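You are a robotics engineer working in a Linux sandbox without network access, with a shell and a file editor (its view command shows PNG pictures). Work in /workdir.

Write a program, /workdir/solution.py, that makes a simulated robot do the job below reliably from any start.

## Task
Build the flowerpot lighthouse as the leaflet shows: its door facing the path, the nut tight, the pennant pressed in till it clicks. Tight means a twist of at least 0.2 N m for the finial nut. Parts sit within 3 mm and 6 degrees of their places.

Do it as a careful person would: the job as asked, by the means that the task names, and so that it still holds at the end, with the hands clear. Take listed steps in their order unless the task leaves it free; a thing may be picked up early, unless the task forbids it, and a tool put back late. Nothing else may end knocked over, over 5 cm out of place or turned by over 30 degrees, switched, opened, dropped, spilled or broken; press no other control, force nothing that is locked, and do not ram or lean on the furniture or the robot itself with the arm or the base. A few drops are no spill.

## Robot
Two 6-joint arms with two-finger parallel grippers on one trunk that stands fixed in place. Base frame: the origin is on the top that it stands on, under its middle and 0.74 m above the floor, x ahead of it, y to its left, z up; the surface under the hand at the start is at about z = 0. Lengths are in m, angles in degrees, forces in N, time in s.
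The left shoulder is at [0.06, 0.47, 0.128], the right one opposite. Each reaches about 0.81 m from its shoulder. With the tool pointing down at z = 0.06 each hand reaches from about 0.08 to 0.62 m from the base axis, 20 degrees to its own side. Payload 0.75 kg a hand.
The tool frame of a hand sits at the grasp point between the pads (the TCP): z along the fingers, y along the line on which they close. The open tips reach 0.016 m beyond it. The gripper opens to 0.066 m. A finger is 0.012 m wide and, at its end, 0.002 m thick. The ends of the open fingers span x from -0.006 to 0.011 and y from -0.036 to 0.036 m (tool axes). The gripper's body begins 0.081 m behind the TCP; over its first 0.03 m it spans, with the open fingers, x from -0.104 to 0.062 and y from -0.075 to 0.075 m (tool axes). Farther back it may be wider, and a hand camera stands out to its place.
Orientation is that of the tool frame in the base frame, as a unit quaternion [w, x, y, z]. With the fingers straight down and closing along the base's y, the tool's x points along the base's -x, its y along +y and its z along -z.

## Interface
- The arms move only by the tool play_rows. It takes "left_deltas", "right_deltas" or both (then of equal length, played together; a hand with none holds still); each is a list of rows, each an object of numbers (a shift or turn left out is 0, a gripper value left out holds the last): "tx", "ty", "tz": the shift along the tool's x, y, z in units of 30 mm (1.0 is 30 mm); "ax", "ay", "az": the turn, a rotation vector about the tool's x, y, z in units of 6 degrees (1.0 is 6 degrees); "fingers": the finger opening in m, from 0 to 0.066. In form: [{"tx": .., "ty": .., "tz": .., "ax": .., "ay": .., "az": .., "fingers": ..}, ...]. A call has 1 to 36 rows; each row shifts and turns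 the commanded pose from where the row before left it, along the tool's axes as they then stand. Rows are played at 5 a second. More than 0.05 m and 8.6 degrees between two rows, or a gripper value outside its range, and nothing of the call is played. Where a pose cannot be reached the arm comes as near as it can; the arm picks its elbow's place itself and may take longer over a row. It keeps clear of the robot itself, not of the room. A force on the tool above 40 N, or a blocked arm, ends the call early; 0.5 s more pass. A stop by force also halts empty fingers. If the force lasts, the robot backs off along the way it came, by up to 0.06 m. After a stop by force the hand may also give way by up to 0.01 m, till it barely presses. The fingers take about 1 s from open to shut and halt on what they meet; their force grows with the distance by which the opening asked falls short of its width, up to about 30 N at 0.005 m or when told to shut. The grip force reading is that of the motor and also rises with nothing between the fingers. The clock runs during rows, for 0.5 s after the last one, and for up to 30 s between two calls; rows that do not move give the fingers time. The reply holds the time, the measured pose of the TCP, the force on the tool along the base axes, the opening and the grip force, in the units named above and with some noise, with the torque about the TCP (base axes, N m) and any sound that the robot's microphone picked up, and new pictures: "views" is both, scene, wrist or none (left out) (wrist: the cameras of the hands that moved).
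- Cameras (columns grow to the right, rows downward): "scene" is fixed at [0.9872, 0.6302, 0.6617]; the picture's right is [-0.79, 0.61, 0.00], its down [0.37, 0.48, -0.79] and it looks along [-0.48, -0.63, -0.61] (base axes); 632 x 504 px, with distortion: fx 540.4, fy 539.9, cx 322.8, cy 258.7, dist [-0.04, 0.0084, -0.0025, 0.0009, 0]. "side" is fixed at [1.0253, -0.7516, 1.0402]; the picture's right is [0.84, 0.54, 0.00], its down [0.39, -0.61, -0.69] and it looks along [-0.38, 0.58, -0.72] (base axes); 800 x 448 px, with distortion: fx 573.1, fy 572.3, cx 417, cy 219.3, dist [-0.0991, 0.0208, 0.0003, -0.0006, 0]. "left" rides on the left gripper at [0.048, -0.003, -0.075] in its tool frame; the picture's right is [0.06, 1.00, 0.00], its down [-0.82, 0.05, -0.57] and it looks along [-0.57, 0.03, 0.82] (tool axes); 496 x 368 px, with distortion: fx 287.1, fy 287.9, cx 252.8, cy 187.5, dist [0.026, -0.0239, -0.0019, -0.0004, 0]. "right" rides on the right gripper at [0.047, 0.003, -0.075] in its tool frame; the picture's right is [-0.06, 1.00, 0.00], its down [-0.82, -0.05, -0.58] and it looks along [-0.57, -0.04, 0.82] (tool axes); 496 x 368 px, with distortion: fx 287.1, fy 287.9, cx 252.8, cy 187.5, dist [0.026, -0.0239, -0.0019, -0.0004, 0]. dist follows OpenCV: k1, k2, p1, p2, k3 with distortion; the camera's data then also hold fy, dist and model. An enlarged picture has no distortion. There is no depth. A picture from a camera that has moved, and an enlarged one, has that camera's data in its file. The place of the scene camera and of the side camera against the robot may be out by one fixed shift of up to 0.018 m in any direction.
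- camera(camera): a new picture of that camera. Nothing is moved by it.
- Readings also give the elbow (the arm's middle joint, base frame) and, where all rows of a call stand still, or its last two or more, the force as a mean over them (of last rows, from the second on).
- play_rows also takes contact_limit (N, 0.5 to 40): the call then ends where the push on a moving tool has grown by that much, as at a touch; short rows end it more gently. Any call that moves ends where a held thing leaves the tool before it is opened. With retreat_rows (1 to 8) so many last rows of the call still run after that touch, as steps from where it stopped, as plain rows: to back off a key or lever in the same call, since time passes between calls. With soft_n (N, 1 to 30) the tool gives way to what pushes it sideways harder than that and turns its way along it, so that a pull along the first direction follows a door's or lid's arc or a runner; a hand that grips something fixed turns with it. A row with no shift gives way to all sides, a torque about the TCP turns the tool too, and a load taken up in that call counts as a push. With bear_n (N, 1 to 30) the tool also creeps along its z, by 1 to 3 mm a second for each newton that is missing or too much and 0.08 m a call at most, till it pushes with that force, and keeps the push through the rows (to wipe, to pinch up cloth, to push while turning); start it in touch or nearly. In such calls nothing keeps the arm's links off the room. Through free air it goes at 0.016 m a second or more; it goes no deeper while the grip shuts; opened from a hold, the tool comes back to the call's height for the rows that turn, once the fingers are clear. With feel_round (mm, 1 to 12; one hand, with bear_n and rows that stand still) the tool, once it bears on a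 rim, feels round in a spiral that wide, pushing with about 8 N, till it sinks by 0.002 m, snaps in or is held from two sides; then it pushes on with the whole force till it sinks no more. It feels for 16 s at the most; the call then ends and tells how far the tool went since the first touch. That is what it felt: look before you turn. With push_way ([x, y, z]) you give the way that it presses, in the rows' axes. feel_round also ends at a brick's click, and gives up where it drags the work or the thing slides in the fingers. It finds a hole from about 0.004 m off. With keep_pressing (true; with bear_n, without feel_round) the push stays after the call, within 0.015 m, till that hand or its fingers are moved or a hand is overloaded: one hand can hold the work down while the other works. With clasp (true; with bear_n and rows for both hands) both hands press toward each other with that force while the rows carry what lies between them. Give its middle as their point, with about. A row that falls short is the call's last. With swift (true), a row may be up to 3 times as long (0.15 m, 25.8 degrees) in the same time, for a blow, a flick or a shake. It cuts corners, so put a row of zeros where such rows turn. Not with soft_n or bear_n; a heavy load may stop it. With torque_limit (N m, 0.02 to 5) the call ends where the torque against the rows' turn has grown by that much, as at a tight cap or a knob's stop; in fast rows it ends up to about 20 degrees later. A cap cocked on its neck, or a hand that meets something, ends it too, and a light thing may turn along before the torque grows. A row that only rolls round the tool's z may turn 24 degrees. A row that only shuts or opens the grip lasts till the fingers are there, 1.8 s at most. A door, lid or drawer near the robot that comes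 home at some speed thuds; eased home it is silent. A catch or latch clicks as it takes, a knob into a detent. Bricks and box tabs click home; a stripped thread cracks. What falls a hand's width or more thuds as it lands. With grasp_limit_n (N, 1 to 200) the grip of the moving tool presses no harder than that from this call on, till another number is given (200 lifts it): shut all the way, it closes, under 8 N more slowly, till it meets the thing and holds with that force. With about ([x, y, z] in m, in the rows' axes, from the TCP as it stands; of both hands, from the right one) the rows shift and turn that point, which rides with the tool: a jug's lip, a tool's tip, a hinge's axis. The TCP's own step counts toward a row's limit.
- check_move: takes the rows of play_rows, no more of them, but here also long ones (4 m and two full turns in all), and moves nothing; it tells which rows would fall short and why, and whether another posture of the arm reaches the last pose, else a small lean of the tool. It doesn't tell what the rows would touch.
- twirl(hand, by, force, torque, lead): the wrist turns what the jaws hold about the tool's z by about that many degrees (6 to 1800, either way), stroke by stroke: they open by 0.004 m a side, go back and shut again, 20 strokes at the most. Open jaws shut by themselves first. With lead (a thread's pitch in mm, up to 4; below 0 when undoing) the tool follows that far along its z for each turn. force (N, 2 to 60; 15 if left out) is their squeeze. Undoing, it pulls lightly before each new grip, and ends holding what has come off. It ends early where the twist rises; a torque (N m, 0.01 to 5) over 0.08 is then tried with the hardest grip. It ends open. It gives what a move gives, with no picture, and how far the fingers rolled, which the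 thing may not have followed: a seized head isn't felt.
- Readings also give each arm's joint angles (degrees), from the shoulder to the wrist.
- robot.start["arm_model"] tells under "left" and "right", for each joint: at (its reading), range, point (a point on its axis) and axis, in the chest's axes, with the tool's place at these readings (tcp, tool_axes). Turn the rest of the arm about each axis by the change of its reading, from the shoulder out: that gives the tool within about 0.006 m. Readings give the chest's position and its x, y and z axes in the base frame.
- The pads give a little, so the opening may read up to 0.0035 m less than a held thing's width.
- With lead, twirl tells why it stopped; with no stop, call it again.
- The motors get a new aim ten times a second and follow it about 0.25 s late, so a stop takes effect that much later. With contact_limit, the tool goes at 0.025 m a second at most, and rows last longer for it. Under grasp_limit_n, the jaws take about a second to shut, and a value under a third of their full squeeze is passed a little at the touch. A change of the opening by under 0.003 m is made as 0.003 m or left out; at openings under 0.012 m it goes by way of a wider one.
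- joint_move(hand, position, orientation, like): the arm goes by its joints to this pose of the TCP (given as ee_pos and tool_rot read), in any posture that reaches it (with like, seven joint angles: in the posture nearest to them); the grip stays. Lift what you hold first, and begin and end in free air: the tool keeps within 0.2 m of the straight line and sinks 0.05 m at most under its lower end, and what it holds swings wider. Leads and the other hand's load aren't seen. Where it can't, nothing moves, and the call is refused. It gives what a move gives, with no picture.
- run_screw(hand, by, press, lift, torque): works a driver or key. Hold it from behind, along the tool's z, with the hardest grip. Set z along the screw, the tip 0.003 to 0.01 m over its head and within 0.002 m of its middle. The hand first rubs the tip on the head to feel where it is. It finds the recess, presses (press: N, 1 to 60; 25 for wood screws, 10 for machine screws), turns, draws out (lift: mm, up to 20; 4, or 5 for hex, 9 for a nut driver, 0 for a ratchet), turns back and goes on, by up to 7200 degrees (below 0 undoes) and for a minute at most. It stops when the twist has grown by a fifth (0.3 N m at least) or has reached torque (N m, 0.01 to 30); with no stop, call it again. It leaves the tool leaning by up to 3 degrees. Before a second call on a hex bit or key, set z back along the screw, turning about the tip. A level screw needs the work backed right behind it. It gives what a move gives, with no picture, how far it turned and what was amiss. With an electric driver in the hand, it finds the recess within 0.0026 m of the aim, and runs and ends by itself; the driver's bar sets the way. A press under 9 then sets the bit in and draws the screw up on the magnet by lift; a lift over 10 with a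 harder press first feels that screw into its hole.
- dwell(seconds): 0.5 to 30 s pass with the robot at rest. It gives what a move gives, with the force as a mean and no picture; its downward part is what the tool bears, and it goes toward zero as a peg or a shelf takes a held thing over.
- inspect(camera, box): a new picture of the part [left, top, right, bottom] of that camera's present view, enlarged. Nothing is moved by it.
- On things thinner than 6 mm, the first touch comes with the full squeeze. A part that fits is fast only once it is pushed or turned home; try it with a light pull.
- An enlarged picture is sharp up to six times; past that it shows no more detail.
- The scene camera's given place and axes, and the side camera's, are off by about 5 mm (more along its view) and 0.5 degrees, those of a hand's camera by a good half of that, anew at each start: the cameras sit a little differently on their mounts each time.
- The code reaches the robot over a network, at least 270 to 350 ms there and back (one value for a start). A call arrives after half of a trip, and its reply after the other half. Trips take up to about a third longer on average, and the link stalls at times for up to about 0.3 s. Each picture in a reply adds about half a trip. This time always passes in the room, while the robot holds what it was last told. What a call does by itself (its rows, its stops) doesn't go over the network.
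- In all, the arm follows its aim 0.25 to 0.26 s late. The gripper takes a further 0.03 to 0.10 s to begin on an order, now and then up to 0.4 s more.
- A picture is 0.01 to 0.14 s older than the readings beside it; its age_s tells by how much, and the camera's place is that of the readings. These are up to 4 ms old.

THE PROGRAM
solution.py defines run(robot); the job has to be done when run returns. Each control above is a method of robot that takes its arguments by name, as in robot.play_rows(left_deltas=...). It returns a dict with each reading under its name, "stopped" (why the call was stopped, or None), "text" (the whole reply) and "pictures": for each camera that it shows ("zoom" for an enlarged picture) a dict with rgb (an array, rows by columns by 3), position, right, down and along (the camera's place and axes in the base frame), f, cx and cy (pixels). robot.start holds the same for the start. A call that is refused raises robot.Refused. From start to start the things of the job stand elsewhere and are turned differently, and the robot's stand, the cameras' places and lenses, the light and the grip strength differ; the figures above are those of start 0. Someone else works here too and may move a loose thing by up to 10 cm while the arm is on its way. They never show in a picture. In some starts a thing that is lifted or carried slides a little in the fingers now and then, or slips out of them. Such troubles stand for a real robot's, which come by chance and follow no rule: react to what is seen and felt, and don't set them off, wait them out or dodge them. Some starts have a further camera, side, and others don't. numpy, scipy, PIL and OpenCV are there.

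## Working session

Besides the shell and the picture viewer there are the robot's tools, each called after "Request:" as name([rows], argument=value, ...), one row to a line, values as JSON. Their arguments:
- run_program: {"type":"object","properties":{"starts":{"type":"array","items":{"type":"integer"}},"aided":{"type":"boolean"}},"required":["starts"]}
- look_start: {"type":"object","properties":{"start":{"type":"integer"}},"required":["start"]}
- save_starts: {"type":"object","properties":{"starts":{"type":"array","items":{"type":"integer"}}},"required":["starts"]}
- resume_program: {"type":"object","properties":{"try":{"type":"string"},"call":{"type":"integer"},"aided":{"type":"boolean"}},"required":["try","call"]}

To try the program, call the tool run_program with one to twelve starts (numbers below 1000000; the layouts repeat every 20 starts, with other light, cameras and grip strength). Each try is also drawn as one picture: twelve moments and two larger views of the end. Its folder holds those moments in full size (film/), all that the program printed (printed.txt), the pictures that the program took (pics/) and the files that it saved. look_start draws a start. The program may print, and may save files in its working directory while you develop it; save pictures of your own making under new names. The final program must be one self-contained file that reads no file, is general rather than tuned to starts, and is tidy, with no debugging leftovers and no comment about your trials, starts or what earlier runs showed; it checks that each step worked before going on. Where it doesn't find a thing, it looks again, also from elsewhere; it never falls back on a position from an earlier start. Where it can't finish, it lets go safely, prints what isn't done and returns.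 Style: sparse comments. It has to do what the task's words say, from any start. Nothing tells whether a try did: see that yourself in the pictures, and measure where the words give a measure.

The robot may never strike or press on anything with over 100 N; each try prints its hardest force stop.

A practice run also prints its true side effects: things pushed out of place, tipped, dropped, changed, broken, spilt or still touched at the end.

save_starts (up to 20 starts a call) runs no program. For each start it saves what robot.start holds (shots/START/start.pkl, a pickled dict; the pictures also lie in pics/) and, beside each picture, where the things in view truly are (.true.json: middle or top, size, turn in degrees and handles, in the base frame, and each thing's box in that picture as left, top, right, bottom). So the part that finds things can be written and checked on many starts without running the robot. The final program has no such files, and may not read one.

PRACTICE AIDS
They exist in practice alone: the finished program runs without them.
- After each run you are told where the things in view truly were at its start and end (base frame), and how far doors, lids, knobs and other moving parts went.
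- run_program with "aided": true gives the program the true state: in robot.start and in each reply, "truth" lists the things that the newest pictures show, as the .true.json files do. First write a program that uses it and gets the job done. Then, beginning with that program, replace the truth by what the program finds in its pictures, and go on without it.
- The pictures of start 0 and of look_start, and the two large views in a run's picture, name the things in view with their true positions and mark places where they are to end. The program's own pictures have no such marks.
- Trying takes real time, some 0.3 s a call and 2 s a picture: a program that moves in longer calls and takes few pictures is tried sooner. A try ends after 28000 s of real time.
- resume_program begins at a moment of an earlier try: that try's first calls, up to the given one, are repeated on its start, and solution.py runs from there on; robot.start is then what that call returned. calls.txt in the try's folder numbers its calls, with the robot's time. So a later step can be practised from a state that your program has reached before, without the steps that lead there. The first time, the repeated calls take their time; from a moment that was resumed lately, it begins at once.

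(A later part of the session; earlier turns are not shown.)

```bash
cd /workdir; cat > /tmp/a.py <<'E'
import pickle, json, numpy as np
for i in range(12,20):
    th={}
    for c in ['scene','side','left','right']:
        try: t=json.load(open(f'shots/{i}/pics/000_{c}.true.json'))
        except: print('no',c); continue
        for x in t['things']: th[(x['name'],tuple(x.get('centre',[])))]=x
    print('---',i)
    for k in sorted(th):
        x=th[k]; print('  ',x['name'],x.get('centre'),x.get('yaw'),x.get('tilt'),{a:b for a,b in x.items() if a not in('name','centre','size','yaw','tilt','foot_top_z','box')} or '')
for i in range(20):
    s=pickle.load(open(f'shots/{i}/start.pkl','rb'))
    print(i,s['left_ee_pos'],s['right_ee_pos'],s['chest position'],[ (c,p['rgb'].shape[:2],p['f'],np.round(p['position'],2).tolist()) for c,p in s['pictures'].items() if c in('scene','side')],s['pictures']['left']['f'])
E
python3 /tmp/a.py
cat > /tmp/m.py <<'E'
import cv2,numpy as np
for k in range(0,20,6):
    ims=[cv2.resize(cv2.imread(f'shots/{i}/pics/000_scene.png'),(632,504)) for i in range(k,min(k+6,20))]
    while len(ims)<6: ims.append(ims[0]*0)
    cv2.imwrite(f'/tmp/m{k}.png',np.vstack([np.hstack(ims[:3]),np.hstack(ims[3:])]))
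E
python3 /tmp/m.py
```

```text
--- 12
   blue pennant [0.608, 0.295, 0.008] -64.0 79 
   finial nut [0.489, 0.192, 0.022] 166.0 0 
   gallery saucer [0.44, 0.112, 0.016] 0.0 0 
   lamp bead [0.423, 0.27, 0.02] -129.0 0 
   lantern roof [0.562, 0.18, 0.019] 96.0 0 
   lantern tube [0.698, 0.205, 0.025] -178.0 0 
   large tower pot [0.511, -0.279, 0.04] -86.0 0 
   leaflet [0.171, 0.83, 0.133] 90.0 0 
   lighthouse base [0.538, -0.1, 0.116] -142.0 0 
   medium tower pot [0.507, -0.478, 0.036] -171.0 0 
   small tower pot [0.61, -0.334, 0.032] -148.0 0 
   tea towel [0.367, 0.454, 0.018] None None {'corners': [[0.445, 0.418, 0.008], [0.42, 0.546, 0.005], [0.284, 0.504, 0.003], [0.262, 0.342, 0.001]], 'top_z': 0.058, 'own_corners': [[0.374, 0.44, 0.001], [0.42, 0.546, 0.005], [0.412, 0.539, 0.014], [0.259, 0.378, 0.001]], 'lies_open': 0.3}
   toy hut [0.605, 0.117, 0.029] -54.0 0 
   toy tree [0.631, 0.227, 0.04] -126.0 0 
   wooden spacer [0.596, -0.25, 0.028] -86.0 0 
   wooden spacer [0.655, -0.256, 0.028] -60.0 0 
--- 13
   blue pennant [0.621, 0.278, 0.013] -108.0 90 
   finial nut [0.563, 0.217, 0.022] -94.0 0 
   gallery saucer [0.39, 0.171, 0.016] -132.0 0 
   lamp bead [0.263, 0.131, 0.011] -110.0 0 
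   lantern roof [0.469, 0.08, 0.019] 167.0 0 
   lantern tube [0.651, 0.123, 0.022] -92.0 21 
   large tower pot [0.656, -0.422, 0.038] 15.0 10 
   leaflet [0.121, 0.83, 0.133] 90.0 0 
   leaflet [0.187, -0.124, 0.133] 89.0 0 
   lighthouse base [0.476, -0.087, 0.116] 163.0 0 
   medium tower pot [0.463, -0.438, 0.036] 175.0 0 
   small tower pot [0.624, -0.315, 0.032] 32.0 0 
   toy hut [0.566, 0.301, 0.026] 151.0 15 
   toy tree [0.456, 0.282, 0.04] 70.0 0 
   wooden spacer [0.542, -0.464, 0.028] -64.0 0 
   wooden spacer [0.548, -0.276, 0.028] -89.0 0 
--- 14
   blue pennant [0.535, 0.162, 0.013] 112.0 90 
   finial nut [0.534, 0.233, 0.022] -140.0 0 
   gallery saucer [0.398, 0.144, 0.016] 63.0 0 
   lamp bead [0.317, 0.251, 0.011] 162.0 0 
   lantern roof [0.637, 0.119, 0.019] -120.0 0 
   lantern tube [0.598, 0.314, 0.025] 60.0 0 
   large tower pot [0.442, -0.237, 0.04] -62.0 0 
   leaflet [0.232, -0.054, 0.133] 92.0 0 
   lighthouse base [0.471, -0.038, 0.116] -178.0 0 
   medium tower pot [0.486, -0.388, 0.036] -38.0 0 
   small tower pot [0.647, -0.428, 0.029] -137.0 12 
   toy hut [0.638, 0.24, 0.029] 156.0 0 
   toy tree [0.48, 0.321, 0.031] 126.0 0 
   ware board [0.507, 0.197, 0.012] 94.0 0 
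   wooden spacer [0.565, -0.379, 0.028] 176.0 0 
   wooden spacer [0.635, -0.29, 0.028] 48.0 0 
--- 15
   blue pennant [0.55, 0.026, 0.004] -66.0 90 
   finial nut [0.614, 0.064, 0.022] 61.0 0 
   gallery saucer [0.421, 0.112, 0.016] 178.0 0 
   lamp bead [0.364, 0.272, 0.02] -108.0 0 
   lantern roof [0.591, 0.271, 0.019] -71.0 0 
   lantern tube [0.655, 0.147, 0.021] -175.0 18 
   large tower pot [0.429, -0.447, 0.04] -42.0 0 
   leaflet [0.193, -0.08, 0.133] 88.0 0 
   lighthouse base [0.502, -0.1, 0.116] -3.0 0 
   medium tower pot [0.651, -0.466, 0.032] -133.0 9 
   small tower pot [0.633, -0.315, 0.032] -22.0 0 
   toy hut [0.424, 0.325, 0.016] 98.0 89 
   toy tree [0.426, 0.226, 0.04] 73.0 0 
   ware board [0.5, 0.17, 0.012] 90.0 0 
   wooden spacer [0.436, -0.361, 0.028] -76.0 0 
   wooden spacer [0.592, -0.383, 0.028] -65.0 0 
--- 16
   blue pennant [0.591, 0.2, 0.013] 126.0 90 
   finial nut [0.547, 0.207, 0.022] -156.0 0 
   gallery saucer [0.368, 0.361, 0.016] 6.0 0 
   lamp bead [0.415, 0.289, 0.02] -107.0 0 
   lantern roof [0.496, 0.268, 0.019] 5.0 0 
   lantern tube [0.49, 0.178, 0.025] 88.0 0 
   large tower pot [0.52, -0.281, 0.04] -12.0 0 
   leaflet [0.189, -0.011, 0.133] 83.0 0 
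   lighthouse base [0.537, -0.012, 0.116] 161.0 0 
   medium tower pot [0.425, -0.33, 0.036] 90.0 0 
   small tower pot [0.619, -0.353, 0.032] 17.0 0 
   toy hut [0.613, 0.333, 0.029] -171.0 0 
   toy tree [0.536, 0.344, 0.04] -24.0 0 
   ware board [0.492, 0.253, 0.012] 88.0 0 
   wooden spacer [0.457, -0.401, 0.019] 100.0 0 
   wooden spacer [0.594, -0.189, 0.028] -84.0 0 
--- 17
   blue pennant [0.519, 0.282, 0.013] 171.0 90 
   finial nut [0.454, 0.351, 0.022] -132.0 0 
   gallery saucer [0.365, 0.358, 0.016] 73.0 0 
   lamp bead [0.349, 0.428, 0.011] -43.0 0 
   lantern roof [0.486, 0.225, 0.019] 21.0 0 
   lantern tube [0.646, 0.204, 0.021] -33.0 16 
   large tower pot [0.656, -0.252, 0.038] 46.0 11 
   leaflet [0.216, -0.074, 0.133] 94.0 0 
   lighthouse base [0.57, 0.045, 0.116] 159.0 0 
   medium tower pot [0.467, -0.24, 0.036] -94.0 0 
   small tower pot [0.657, -0.142, 0.029] -16.0 12 
   toy hut [0.595, 0.435, 0.029] 132.0 0 
   toy tree [0.499, 0.438, 0.04] 11.0 0 
   ware board [0.501, -0.231, 0.005] 91.0 0 
   wooden spacer [0.46, -0.311, 0.028] -46.0 0 
   wooden spacer [0.535, -0.273, 0.028] 139.0 0 
--- 18
   blue pennant [0.437, 0.281, 0.013] 83.0 90 
   finial nut [0.509, 0.117, 0.011] 146.0 107 
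   gallery saucer [0.34, 0.305, 0.012] -97.0 12 
   lamp bead [0.323, 0.371, 0.011] -47.0 0 
   lantern roof [0.442, 0.165, 0.019] 35.0 0 
   lantern tube [0.546, 0.398, 0.023] -102.0 27 
   large tower pot [0.424, -0.248, 0.04] 139.0 0 
   leaflet [0.214, 0.011, 0.133] 91.0 0 
   lighthouse base [0.529, 0.008, 0.116] 160.0 0 
   medium tower pot [0.447, -0.36, 0.036] -91.0 0 
   small tower pot [0.625, -0.265, 0.032] 161.0 0 
   toy hut [0.625, 0.176, 0.029] 26.0 0 
   toy tree [0.638, 0.349, 0.04] 144.0 0 
   ware board [0.491, -0.275, 0.005] 94.0 0 
   wooden spacer [0.587, -0.178, 0.028] -1.0 0 
   wooden spacer [0.599, -0.41, 0.009] 179.0 90 
--- 19
   blue pennant [0.502, 0.177, 0.013] 61.0 90 
   finial nut [0.586, 0.304, 0.017] 1.0 23 
   gallery saucer [0.465, 0.095, 0.016] 90.0 0 
   lamp bead [0.442, 0.178, 0.02] 49.0 0 
   lantern roof [0.574, 0.176, 0.019] -99.0 0 
   lantern tube [0.55, 0.095, 0.025] 90.0 0 
   large tower pot [0.479, -0.32, 0.04] 95.0 0 
   leaflet [0.281, 0.0, 0.133] 89.0 0 
   lighthouse base [0.578, -0.087, 0.116] 144.0 0 
   medium tower pot [0.488, -0.434, 0.036] 95.0 0 
   small tower pot [0.625, -0.48, 0.032] -114.0 0 
   toy hut [0.684, 0.074, 0.029] -89.0 0 
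   toy tree [0.664, 0.241, 0.04] 80.0 0 
   ware board [0.55, 0.17, 0.012] 90.0 0 
   wooden spacer [0.562, -0.409, 0.028] -172.0 0 
   wooden spacer [0.641, -0.392, 0.028] -31.0 0 
0 [0.3121, 0.1669, 0.2751] [0.3327, -0.1127, 0.2188] [0.0001, 0.0001, 0.1279] [('scene', (504, 632), 540.4, [0.99, 0.63, 0.66]), ('side', (448, 800), 573.1, [1.03, -0.75, 1.04])] 287.1
1 [0.2892, 0.205, 0.3077] [0.3686, -0.6604, 0.2057] [0.0, 0.0001, 0.128] [('scene', (504, 632), 656.4, [1.0, 0.58, 1.3]), ('side', (448, 800), 573.1, [1.05, -0.75, 0.87])] 287.1
2 [0.2935, 0.1986, 0.2928] [0.3409, -0.0829, 0.2179] [-0.0, -0.0001, 0.1281] [('scene', (504, 632), 468.8, [0.89, -0.52, 0.86]), ('side', (448, 800), 487.9, [0.93, 0.52, 0.86])] 287.1
3 [0.3343, 0.7076, 0.2095] [0.3273, -0.1305, 0.2488] [-0.0001, -0.0, 0.1278] [('scene', (504, 632), 479.9, [0.81, -0.57, 1.0]), ('side', (448, 800), 573.1, [0.98, 1.21, 0.95])] 287.1
4 [0.3236, 0.1411, 0.2191] [0.3307, -0.1186, 0.2186] [0.0001, -0.0001, 0.128] [('scene', (504, 632), 656.4, [1.0, 0.81, 1.0]), ('side', (448, 800), 496.7, [1.07, -0.62, 0.78])] 287.1
5 [0.3518, 0.226, 0.2393] [0.3723, -0.6574, 0.2551] [-0.0, -0.0001, 0.1279] [('scene', (504, 632), 656.4, [1.32, 0.79, 0.93]), ('side', (448, 800), 573.1, [0.96, -0.75, 0.9])] 287.1
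6 [0.3632, 0.2074, 0.2196] [0.3441, -0.0702, 0.2179] [0.0001, -0.0003, 0.1279] [('scene', (504, 632), 493.6, [1.06, 0.69, 0.63]), ('side', (448, 800), 548.6, [1.04, -0.69, 0.63])] 287.1
7 [0.3316, 0.1205, 0.2177] [0.3234, -0.1413, 0.266] [-0.0, 0.0002, 0.1281] [('scene', (504, 632), 602.1, [0.98, -0.77, 0.62]), ('side', (448, 800), 523.7, [0.8, 0.7, 0.62])] 287.1
8 [0.3251, 0.1377, 0.2177] [0.3203, -0.1492, 0.2657] [-0.0002, 0.0002, 0.128] [('scene', (504, 632), 579.7, [0.79, 0.67, 0.66]), ('side', (448, 800), 465.9, [0.92, -0.67, 0.88])] 287.1
9 [0.3352, 0.1092, 0.2179] [0.3116, -0.1652, 0.2195] [0.0001, 0.0, 0.128] [('scene', (504, 632), 550.3, [0.87, 0.56, 0.71]), ('side', (448, 800), 511.7, [0.86, -0.84, 0.63])] 287.1
10 [0.3326, 0.2534, 0.2189] [0.3427, -0.0764, 0.2169] [-0.0, 0.0, 0.128] [('scene', (504, 632), 601.8, [0.98, 0.54, 0.72]), ('side', (448, 800), 429.0, [0.82, -0.56, 0.78])] 287.1
11 [0.3645, 0.2033, 0.2193] [0.2662, -0.1116, 0.2753] [-0.0001, 0.0002, 0.1281] [('scene', (504, 632), 538.5, [0.96, -0.7, 0.72]), ('side', (448, 800), 573.1, [1.3, -1.2, 1.16])] 287.1
12 [0.3295, 0.7126, 0.2097] [0.3219, -0.7223, 0.2453] [-0.0001, 0.0, 0.128] [('scene', (504, 632), 600.2, [1.06, 0.62, 1.09]), ('side', (448, 800), 573.1, [1.11, -0.88, 1.35])] 287.1
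13 [0.327, 0.7158, 0.2087] [0.3666, -0.1982, 0.2192] [0.0, 0.0001, 0.1282] [('scene', (504, 632), 656.4, [1.15, 0.96, 1.17]), ('side', (448, 800), 413.9, [0.98, -0.53, 0.93])] 287.1
14 [0.3172, 0.1567, 0.2693] [0.3339, -0.1105, 0.24] [0.0002, -0.0, 0.1279] [('scene', (504, 632), 532.5, [0.83, 0.65, 0.68]), ('side', (448, 800), 439.7, [0.86, -0.58, 0.88])] 287.1
15 [0.3295, 0.1255, 0.2193] [0.3223, -0.1432, 0.2405] [-0.0002, -0.0, 0.1282] [('scene', (504, 632), 516.3, [1.14, 0.48, 0.67]), ('side', (448, 800), 573.1, [1.01, -1.09, 0.85])] 287.1
16 [0.3678, 0.1984, 0.2194] [0.3374, -0.0987, 0.2181] [0.0001, 0.0002, 0.1281] [('scene', (504, 632), 493.6, [0.78, -0.67, 0.8]), ('side', (448, 800), 573.1, [0.95, -1.2, 1.3])] 287.1
17 [0.283, 0.2131, 0.2888] [0.3487, -0.0421, 0.2173] [0.0, 0.0001, 0.128] [('scene', (504, 632), 486.7, [0.86, -0.46, 0.89]), ('side', (448, 800), 481.7, [0.78, 0.63, 0.89])] 287.1
18 [0.3042, 0.182, 0.2828] [0.3433, -0.0731, 0.2178] [-0.0, -0.0002, 0.1279] [('scene', (504, 632), 485.3, [0.79, -0.68, 0.8]), ('side', (448, 800), 523.6, [0.93, 0.62, 0.8])] 287.1
19 [0.3381, 0.0996, 0.2184] [0.3673, -0.1984, 0.2195] [0.0, -0.0, 0.1279] [('scene', (504, 632), 508.9, [0.93, 0.45, 0.83]), ('side', (448, 800), 434.7, [0.95, -0.56, 0.89])] 287.1
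```

View /tmp/m0.png

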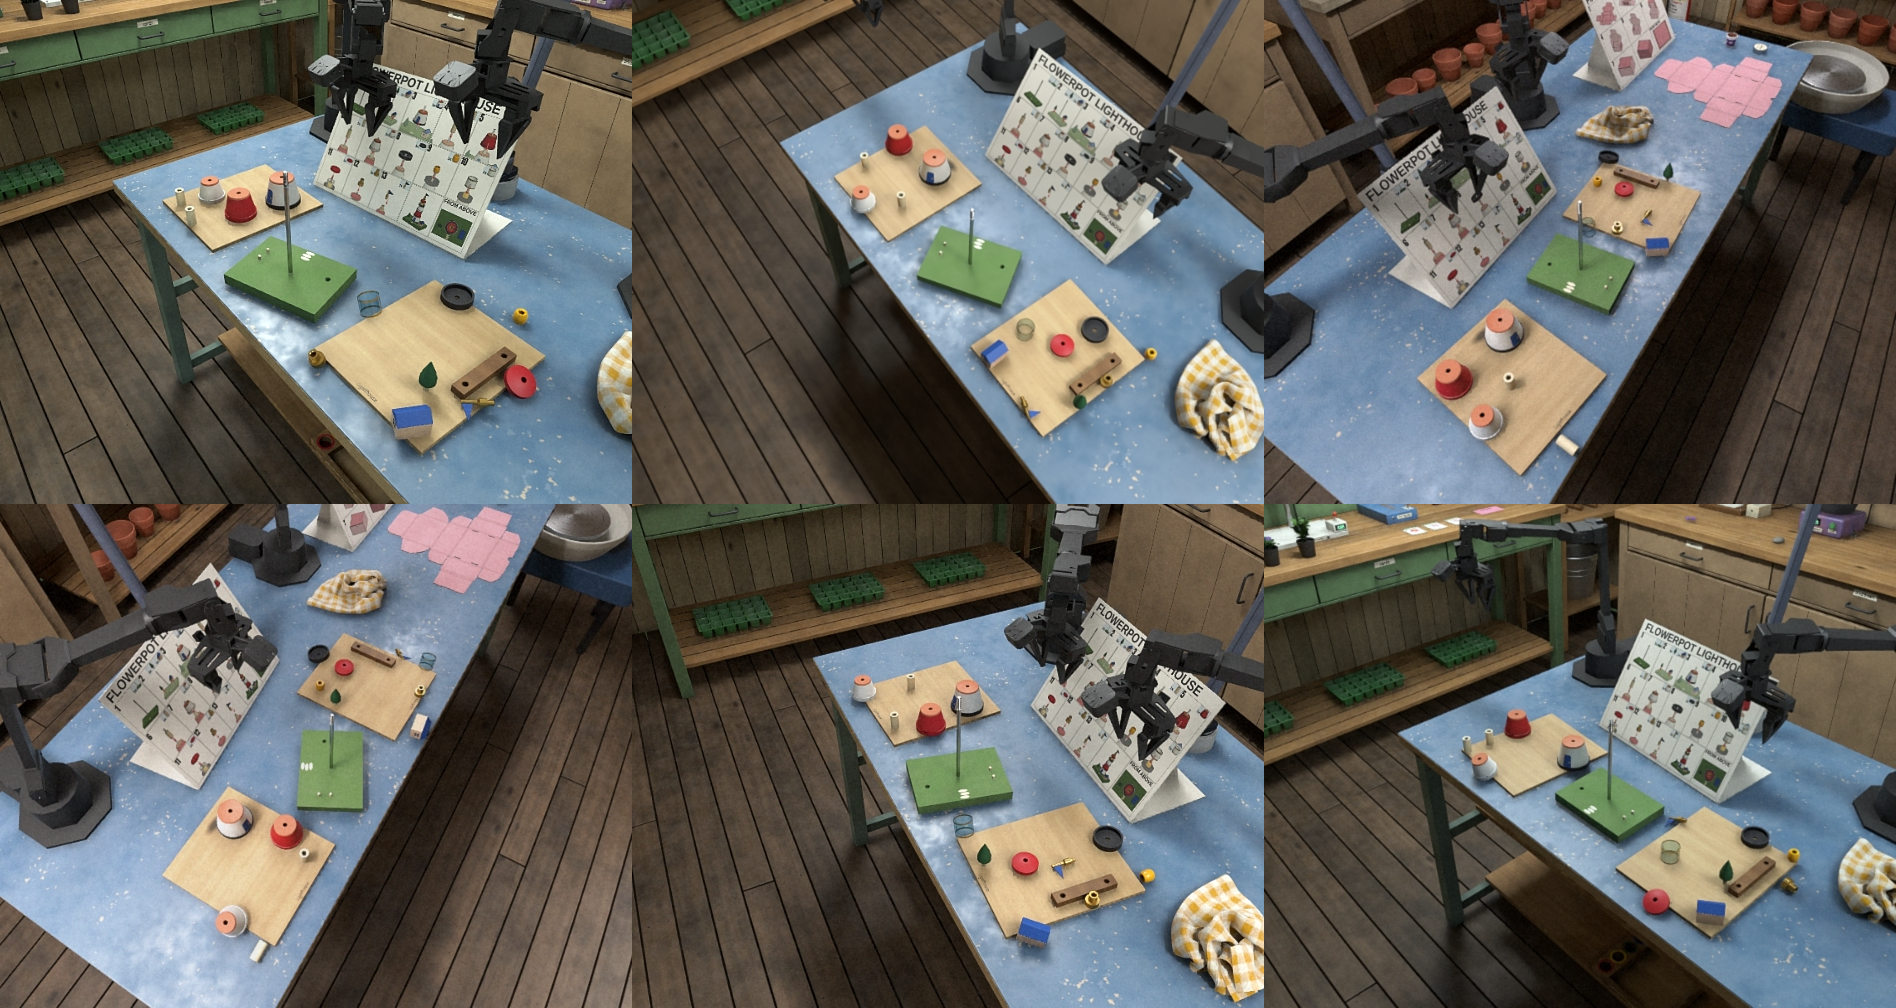

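Request:
look_start(start=12)

```text
clock: 0.0
left_ee_pos: [0.3295, 0.7126, 0.2097]
left_tool_rot: [-0.01, -0.002, 1.0, -0.009]
left_ft_force: [-0.2, 0.2, -0.5]
left_moment: [0.05, 0.01, 0.02]
left_opening: 0.066
left_gripper_force: 0.1
left_joint angles: [-42.0, 1.8, 0.0, 91.4, -0.1, 88.5, -41.8]
left_elbow: [0.1112, 0.516, 0.4261]
right_ee_pos: [0.3219, -0.7223, 0.2453]
right_tool_rot: [-0.01, 0.003, 1.0, 0.009]
right_ft_force: [0.4, 0.3, 0.0]
right_moment: [0.0, -0.03, 0.02]
right_opening: 0.066
right_gripper_force: 0.1
right_joint angles: [-43.9, 2.0, 0.0, 84.4, -0.1, 95.2, -43.6]
right_elbow: [0.11, -0.5179, 0.4261]
chest position: [-0.0001, 0.0, 0.128]
chest axes: [[1.0, -0.0002, 0.0], [0.0002, 1.0, 0.0], [0.0, 0.0, 1.0]]
pictures: runs/002_start12/pics/000_scene.png, runs/002_start12/pics/000_right.png, runs/002_start12/pics/000_left.png, runs/002_start12/pics/000_side.png
```

View /tmp/m12.png

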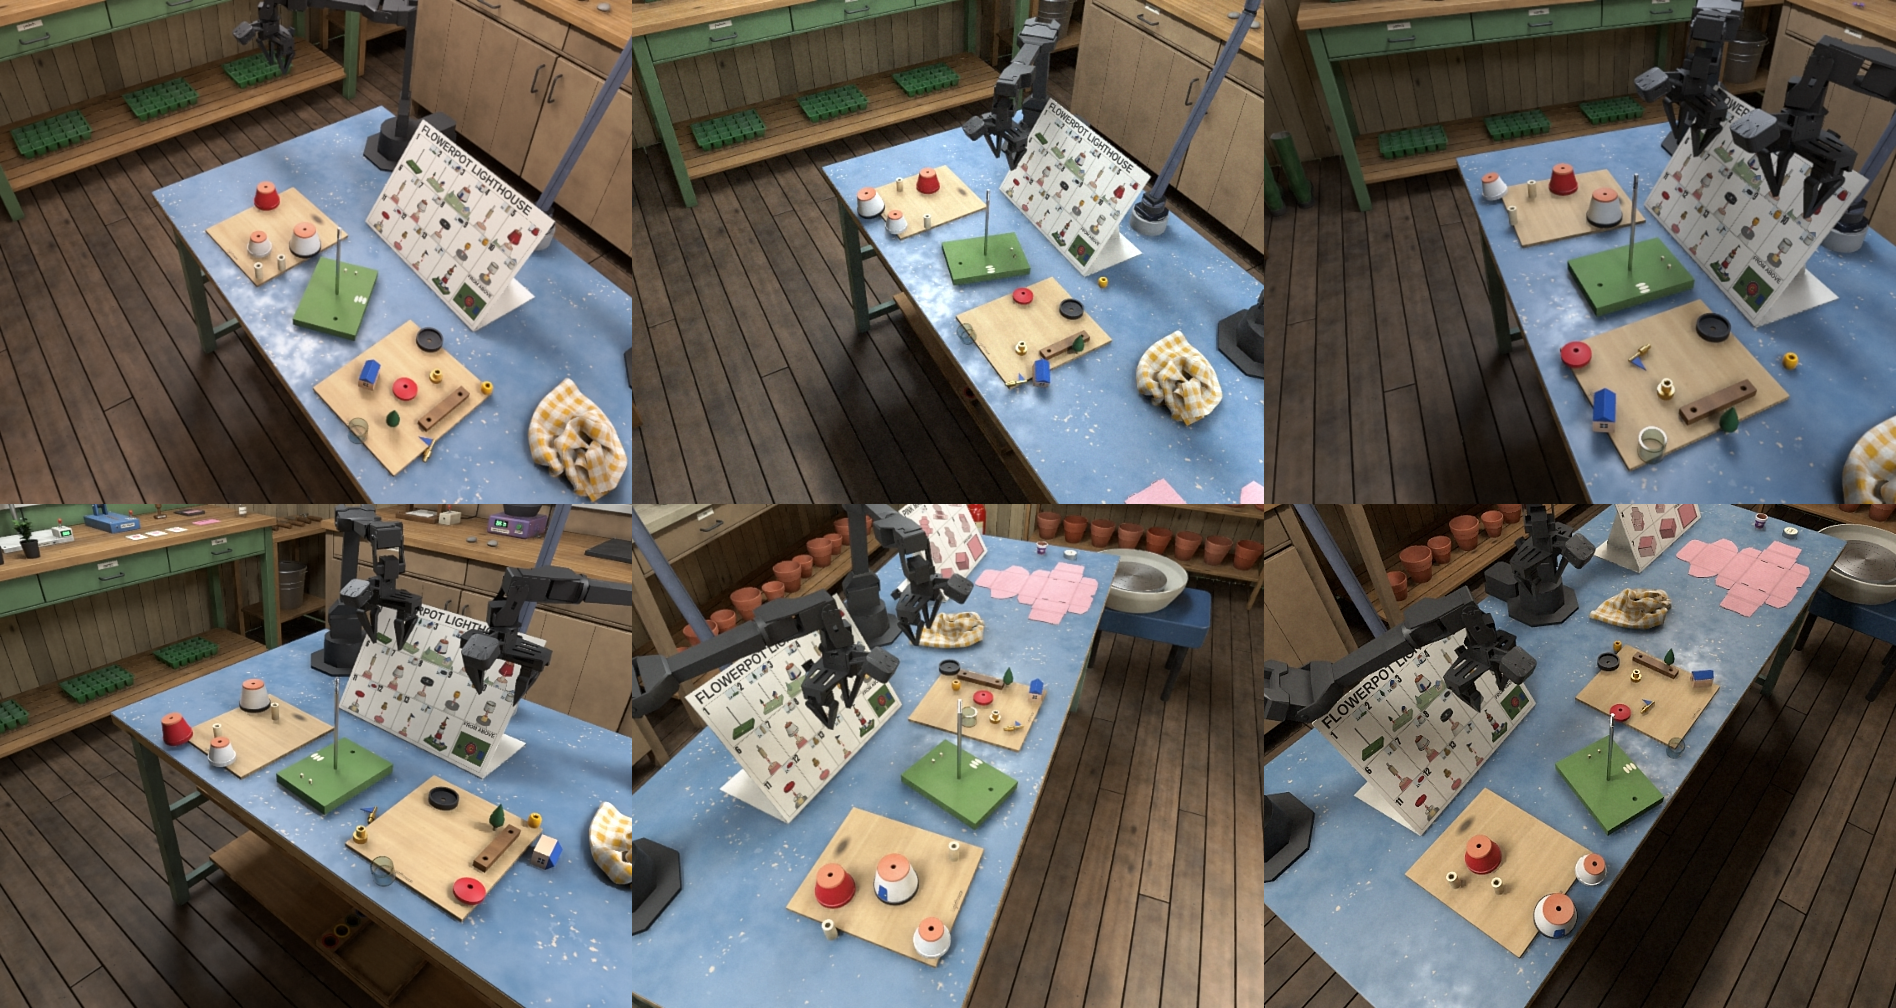

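```bash
cd /workdir; cat > solution.py <<'E'
import numpy as np
def run(robot):
    print([m for m in dir(robot) if not m.startswith('__')])
    r=robot.inspect(camera='scene', box=[360,115,560,330]); print(r['text']); print({k:(v.shape if k=='rgb' else v) for k,v in r['pictures']['zoom'].items()})
    for b in ([390,115,490,200],[450,150,560,250],[360,170,460,260],[420,210,530,320],[280,220,390,340],[200,170,340,290],[340,320,500,470]):
        robot.inspect(camera='scene', box=b)
    print(robot.start.get('truth'))
    import os; print(os.cpu_count(), os.getcwd())
E
```

```text
(no output)
```

Request:
run_program(starts=[12], aided=true)

```text
start 12: the program ran to its end; ended at 4 s after 8 calls; force stops 0; side effects: none; picture: runs/003_start12/film.png
truly, at the start (base frame, m): lighthouse base middle [0.538, -0.1, 0.116], turned -142.0 degrees; large tower pot middle [0.511, -0.279, 0.04], turned -86.0 degrees; medium tower pot middle [0.507, -0.478, 0.036], turned -171.0 degrees; small tower pot middle [0.61, -0.334, 0.032], turned -148.0 degrees; wooden spacer middle [0.596, -0.25, 0.028], turned -86.0 degrees; wooden spacer middle [0.655, -0.256, 0.028], turned -60.0 degrees; gallery saucer middle [0.44, 0.112, 0.016], turned 0.0 degrees; lamp bead middle [0.423, 0.27, 0.02], turned -129.0 degrees; lantern tube middle [0.698, 0.205, 0.025], turned -178.0 degrees; lantern roof middle [0.562, 0.18, 0.019], turned 96.0 degrees; toy hut middle [0.605, 0.117, 0.029], turned -54.0 degrees; toy tree middle [0.631, 0.227, 0.04], turned -126.0 degrees; finial nut middle [0.489, 0.192, 0.022], turned 166.0 degrees; blue pennant middle [0.608, 0.295, 0.008], turned -64.0 degrees; leaflet middle [0.171, 0.83, 0.133], turned 90.0 degrees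; tea towel middle [0.367, 0.454, 0.018], its own corners [[0.374, 0.44, 0.001], [0.42, 0.546, 0.005], [0.412, 0.539, 0.014], [0.259, 0.378, 0.001]], 30% lying open
truly, at the end (base frame, m): lighthouse base middle [0.538, -0.1, 0.116], turned -142.0 degrees; large tower pot middle [0.511, -0.279, 0.04], turned -86.0 degrees; medium tower pot middle [0.507, -0.478, 0.036], turned -171.0 degrees; small tower pot middle [0.61, -0.334, 0.032], turned -148.0 degrees; wooden spacer middle [0.596, -0.25, 0.028], turned -86.0 degrees; wooden spacer middle [0.655, -0.256, 0.028], turned -60.0 degrees; gallery saucer middle [0.44, 0.112, 0.016], turned 0.0 degrees; lamp bead middle [0.423, 0.27, 0.02], turned -129.0 degrees; lantern tube middle [0.698, 0.205, 0.025], turned -178.0 degrees; lantern roof middle [0.562, 0.18, 0.019], turned 96.0 degrees; toy hut middle [0.605, 0.117, 0.029], turned -54.0 degrees; toy tree middle [0.631, 0.227, 0.04], turned -126.0 degrees; finial nut middle [0.489, 0.192, 0.022], turned 166.0 degrees; blue pennant middle [0.608, 0.295, 0.008], turned -64.0 degrees; leaflet middle [0.171, 0.83, 0.133], turned 90.0 degrees; tea towel middle [0.367, 0.454, 0.018], its own corners [[0.374, 0.44, 0.001], [0.42, 0.546, 0.005], [0.412, 0.539, 0.014], [0.259, 0.378, 0.001]], 30% lying open
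4, 632, 3)}
[{'name': 'lighthouse base', 'centre': [0.538, -0.1, 0.116], 'size': [0.2, 0.144, 0.231], 'yaw': -142.0, 'tilt': 0, 'foot_top_z': [0.0, 0.231]}, {'name': 'large tower pot', 'centre': [0.511, -0.279, 0.04], 'size': [0.08, 0.078, 0.062], 'yaw': -86.0, 'tilt': 0, 'foot_top_z': [0.009, 0.071]}, {'name': 'medium tower pot', 'centre': [0.507, -0.478, 0.036], 'size': [0.07, 0.068, 0.054], 'yaw': -171.0, 'tilt': 0, 'foot_top_z': [0.009, 0.063]}, {'name': 'small tower pot', 'centre': [0.61, -0.334, 0.032], 'size': [0.06, 0.058, 0.046], 'yaw': -148.0, 'tilt': 0, 'foot_top_z': [0.009, 0.055]}, {'name': 'wooden spacer', 'centre': [0.596, -0.25, 0.028], 'size': [0.019, 0.019, 0.038], 'yaw': -86.0, 'tilt': 0, 'foot_top_z': [0.009, 0.047]}, {'name': 'wooden spacer', 'centre': [0.655, -0.256, 0.028], 'size': [0.019, 0.019, 0.038], 'yaw': -60.0, 'tilt': 0, 'foot_top_z': [0.009, 0.047]}, {'name': 'gallery saucer', 'centre': [0.44, 0.112, 0.016], 'size': [0.058, 0.057, 0.014], 'yaw': 0.0, 'tilt': 0, 'foot_top_z': [0.009, 0.023]}, {'name': 'lamp bead', 'centre': [0.423, 0.27, 0.02], 'size': [0.023, 0.023, 0.022], 'yaw': -129.0, 'tilt': 0, 'foot_top_z': [0.009, 0.031]}, {'name': 'lantern tube', 'centre': [0.698, 0.205, 0.025], 'size': [0.038, 0.038, 0.032], 'yaw': -178.0, 'tilt': 0, 'foot_top_z': [0.009, 0.041]}, {'name': 'lantern roof', 'centre': [0.562, 0.18, 0.019], 'size': [0.05, 0.05, 0.019], 'yaw': 96.0, 'tilt': 0, 'foot_top_z': [0.009, 0.028]}, {'name': 'toy hut', 'centre': [0.605, 0.117, 0.029], 'size': [0.033, 0.05, 0.039], 'yaw': -54.0, 'tilt': 0, 'foot_top_z': [0.009, 0.048]}, {'name': 'toy tree', 'centre': [0.631, 0.227, 0.04], 'size': [0.026, 0.026, 0.062], 'yaw': -126.0, 'tilt': 0, 'foot_top_z': [0.009, 0.071]}, {'name': 'finial nut', 'centre': [0.489, 0.192, 0.022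], 'size': [0.026, 0.026, 0.026], 'yaw': 166.0, 'tilt': 0, 'foot_top_z': [0.009, 0.035]}, {'name': 'blue pennant', 'centre': [0.608, 0.295, 0.008], 'size': [0.036, 0.013, 0.049], 'yaw': -64.0, 'tilt': 79, 'foot_top_z': [-0.003, 0.02]}, {'name': 'leaflet', 'centre': [0.171, 0.83, 0.133], 'size': [0.42, 0.193, 0.265], 'yaw': 90.0, 'tilt': 0, 'foot_top_z': [0.0, 0.265]}, {'name': 'tea towel', 'centre': [0.367, 0.454, 0.018], 'corners': [[0.445, 0.418, 0.008], [0.42, 0.546, 0.005], [0.284, 0.504, 0.003], [0.262, 0.342, 0.001]], 'top_z': 0.058, 'own_corners': [[0.374, 0.44, 0.001], [0.42, 0.546, 0.005], [0.412, 0.539, 0.014], [0.259, 0.378, 0.001]], 'lies_open': 0.3}]
2 /workdir/runs/003_start12
```

```bash
cd /workdir; ls -R runs/003_start12; head -c 1500 runs/003_start12/printed.txt; cat runs/003_start12/calls.txt
```

```text
runs/003_start12:
calls.txt
film
film.png
pics
printed.txt
solution.py

runs/003_start12/film:
00_0s.png
01_0s.png
02_0s.png
03_0s.png
04_0s.png
05_0s.png
06_4s.png
07_4s.png
08_4s.png
09_4s.png
10_4s.png
11_4s.png

runs/003_start12/pics:
000_left.json
000_left.png
000_right.json
000_right.png
000_scene.json
000_scene.png
000_side.json
000_side.png
001_zoom.json
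001_zoom.png
002_zoom.json
002_zoom.png
003_zoom.json
003_zoom.png
004_zoom.json
004_zoom.png
005_zoom.json
005_zoom.png
006_zoom.json
006_zoom.png
007_zoom.json
007_zoom.png
008_zoom.json
008_zoom.png
['Refused', '_answer', '_n', 'start']
2.33 times; it has an f, cx and cy of its own
{'position': array([1.0591, 0.6236, 1.0921]), 'right': array([-0.8351,  0.55  ,  0.    ]), 'down': array([ 0.402 ,  0.6103, -0.6826]), 'along': array([-0.3754, -0.57  , -0.7308]), 'f': 1397.9, 'cx': -5.4, 'cy': 336.4, 'age_s': 0.109, 'rgb': (504, 632, 3)}
[{'name': 'lighthouse base', 'centre': [0.538, -0.1, 0.116], 'size': [0.2, 0.144, 0.231], 'yaw': -142.0, 'tilt': 0, 'foot_top_z': [0.0, 0.231]}, {'name': 'large tower pot', 'centre': [0.511, -0.279, 0.04], 'size': [0.08, 0.078, 0.062], 'yaw': -86.0, 'tilt': 0, 'foot_top_z': [0.009, 0.071]}, {'name': 'medium tower pot', 'centre': [0.507, -0.478, 0.036], 'size': [0.07, 0.068, 0.054], 'yaw': -171.0, 'tilt': 0, 'foot_top_z': [0.009, 0.063]}, {'name': 'small tower pot', 'centre': [0.61, -0.334, 0.032], 'size': [0.06, 0.058, 0.046], 'yaw': -148.0, 'tilt': 0, 'foot_top_z': [0.009, 0.055]}, {'name': 'wooden spacer', 'centre': [0.596, -0.25, 0.028], 'size': [0.019, 0.019, 0.038], 'yaw': -86.0, 'tilt': 0, 'foot_top_z': [0.009, 0.047]}, {'name': 'wooden spacer', 'centre': [0.655, -0.256, 0.028], 'size': [0.019, 0.019, 0.038], 'yaw': -60.0, 'tilt': 0, 'foot_top_z': [0.009, 0.047]}, {'name': 'gallery saucer', 'centre': [0.44, 0.112, 0.016], 'size': [0.058, 0.057, 0.014], 'yaw': 0.0, 'tilt': 0, 'foot_top_z': [0.009, 0.023]}, {'name': 'lamp bead', 'centre': [0.423, 0.27, 0.02], 'size': [0.023, 0.023, 0.022], 'yaw': -129.0, 'tilt': 0, 'foot_top_z': [0.009, 01 0.2 s inspect
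2 0.7 s inspect
3 1.1 s inspect
4 1.6 s inspect
5 2.0 s inspect
6 2.5 s inspect
7 2.9 s inspect
8 3.3 s inspect
```

View /workdir/runs/003_start12/pics/001_zoom.png

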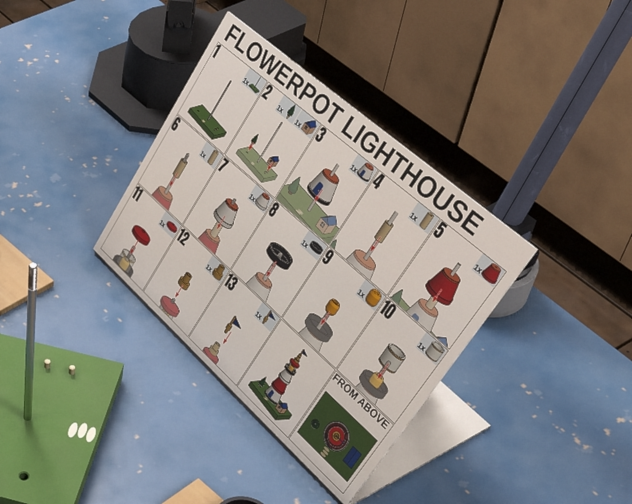

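```bash
cd /workdir; cat > mont.py <<'E'
import sys,cv2,numpy as np
def mont(ims,cols,out,scale=1.0,labels=None):
    ims=[cv2.imread(i) if isinstance(i,str) else i for i in ims]
    h=max(i.shape[0] for i in ims); w=max(i.shape[1] for i in ims)
    rows=(len(ims)+cols-1)//cols
    M=np.zeros((rows*h,cols*w,3),np.uint8)
    for k,i in enumerate(ims):
        y,x=(k//cols)*h,(k%cols)*w
        M[y:y+i.shape[0],x:x+i.shape[1]]=i
        if labels: cv2.putText(M,str(labels[k]),(x+4,y+16),0,0.55,(0,255,255),1,cv2.LINE_AA)
    if scale!=1: M=cv2.resize(M,None,fx=scale,fy=scale,interpolation=cv2.INTER_AREA if scale<1 else cv2.INTER_CUBIC)
    cv2.imwrite(out,M)
if __name__=='__main__':
    import os
    mont(sys.argv[3:],int(sys.argv[1]),'/tmp/m.png',float(sys.argv[2]),[os.path.basename(a)[:-4] for a in sys.argv[3:]])
E
python3 mont.py 2 1 runs/003_start12/pics/00[2-5]_zoom.png
```

```text
(no output)
```

View /tmp/m.png

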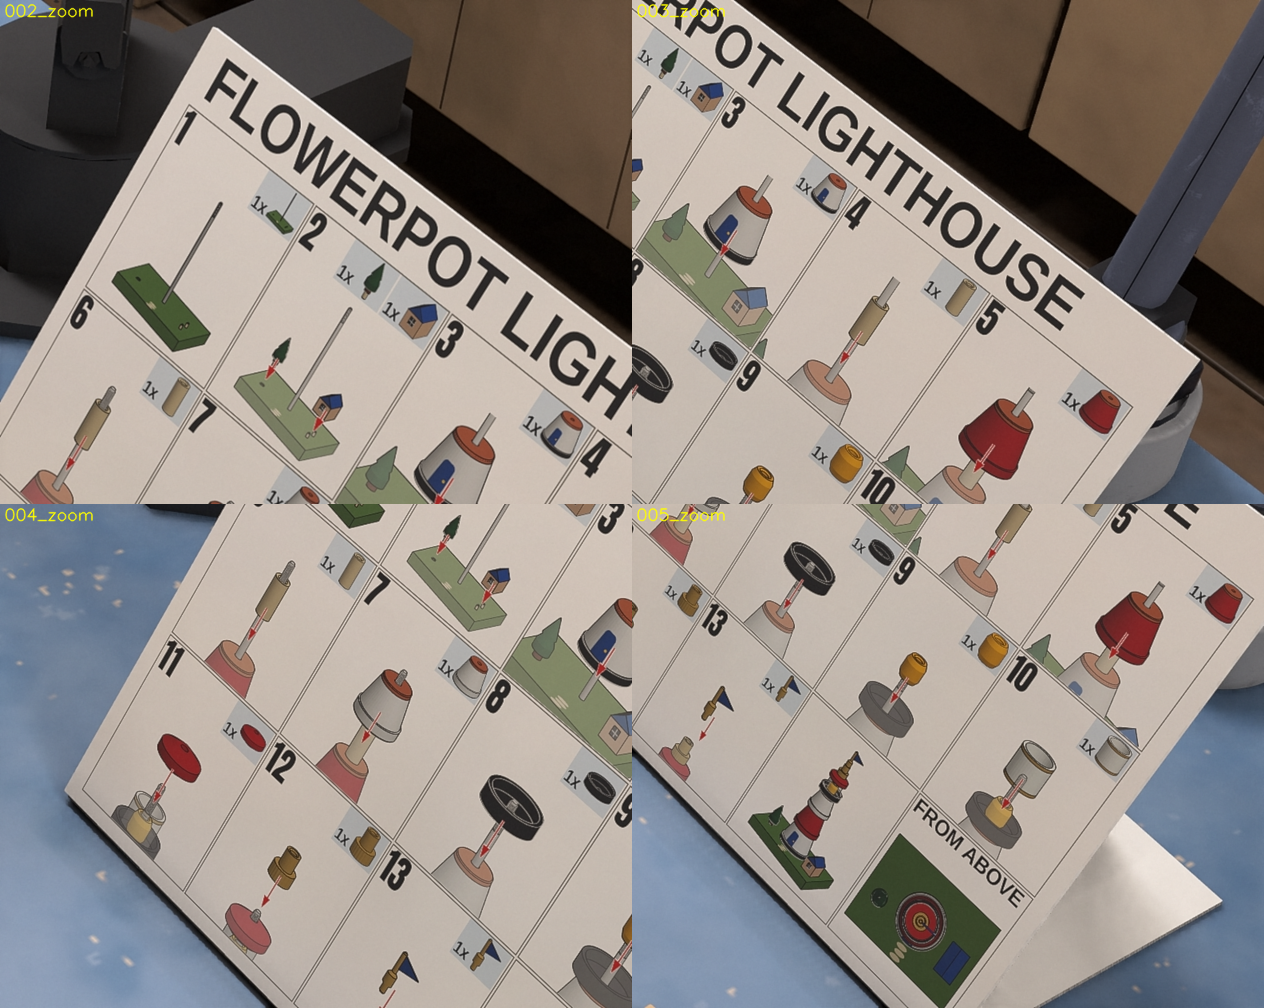

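```bash
cd /workdir; python3 mont.py 2 1 runs/003_start12/pics/00[6-8]_zoom.png runs/002_start12/pics/000_scene.png
```

```text
(no output)
```

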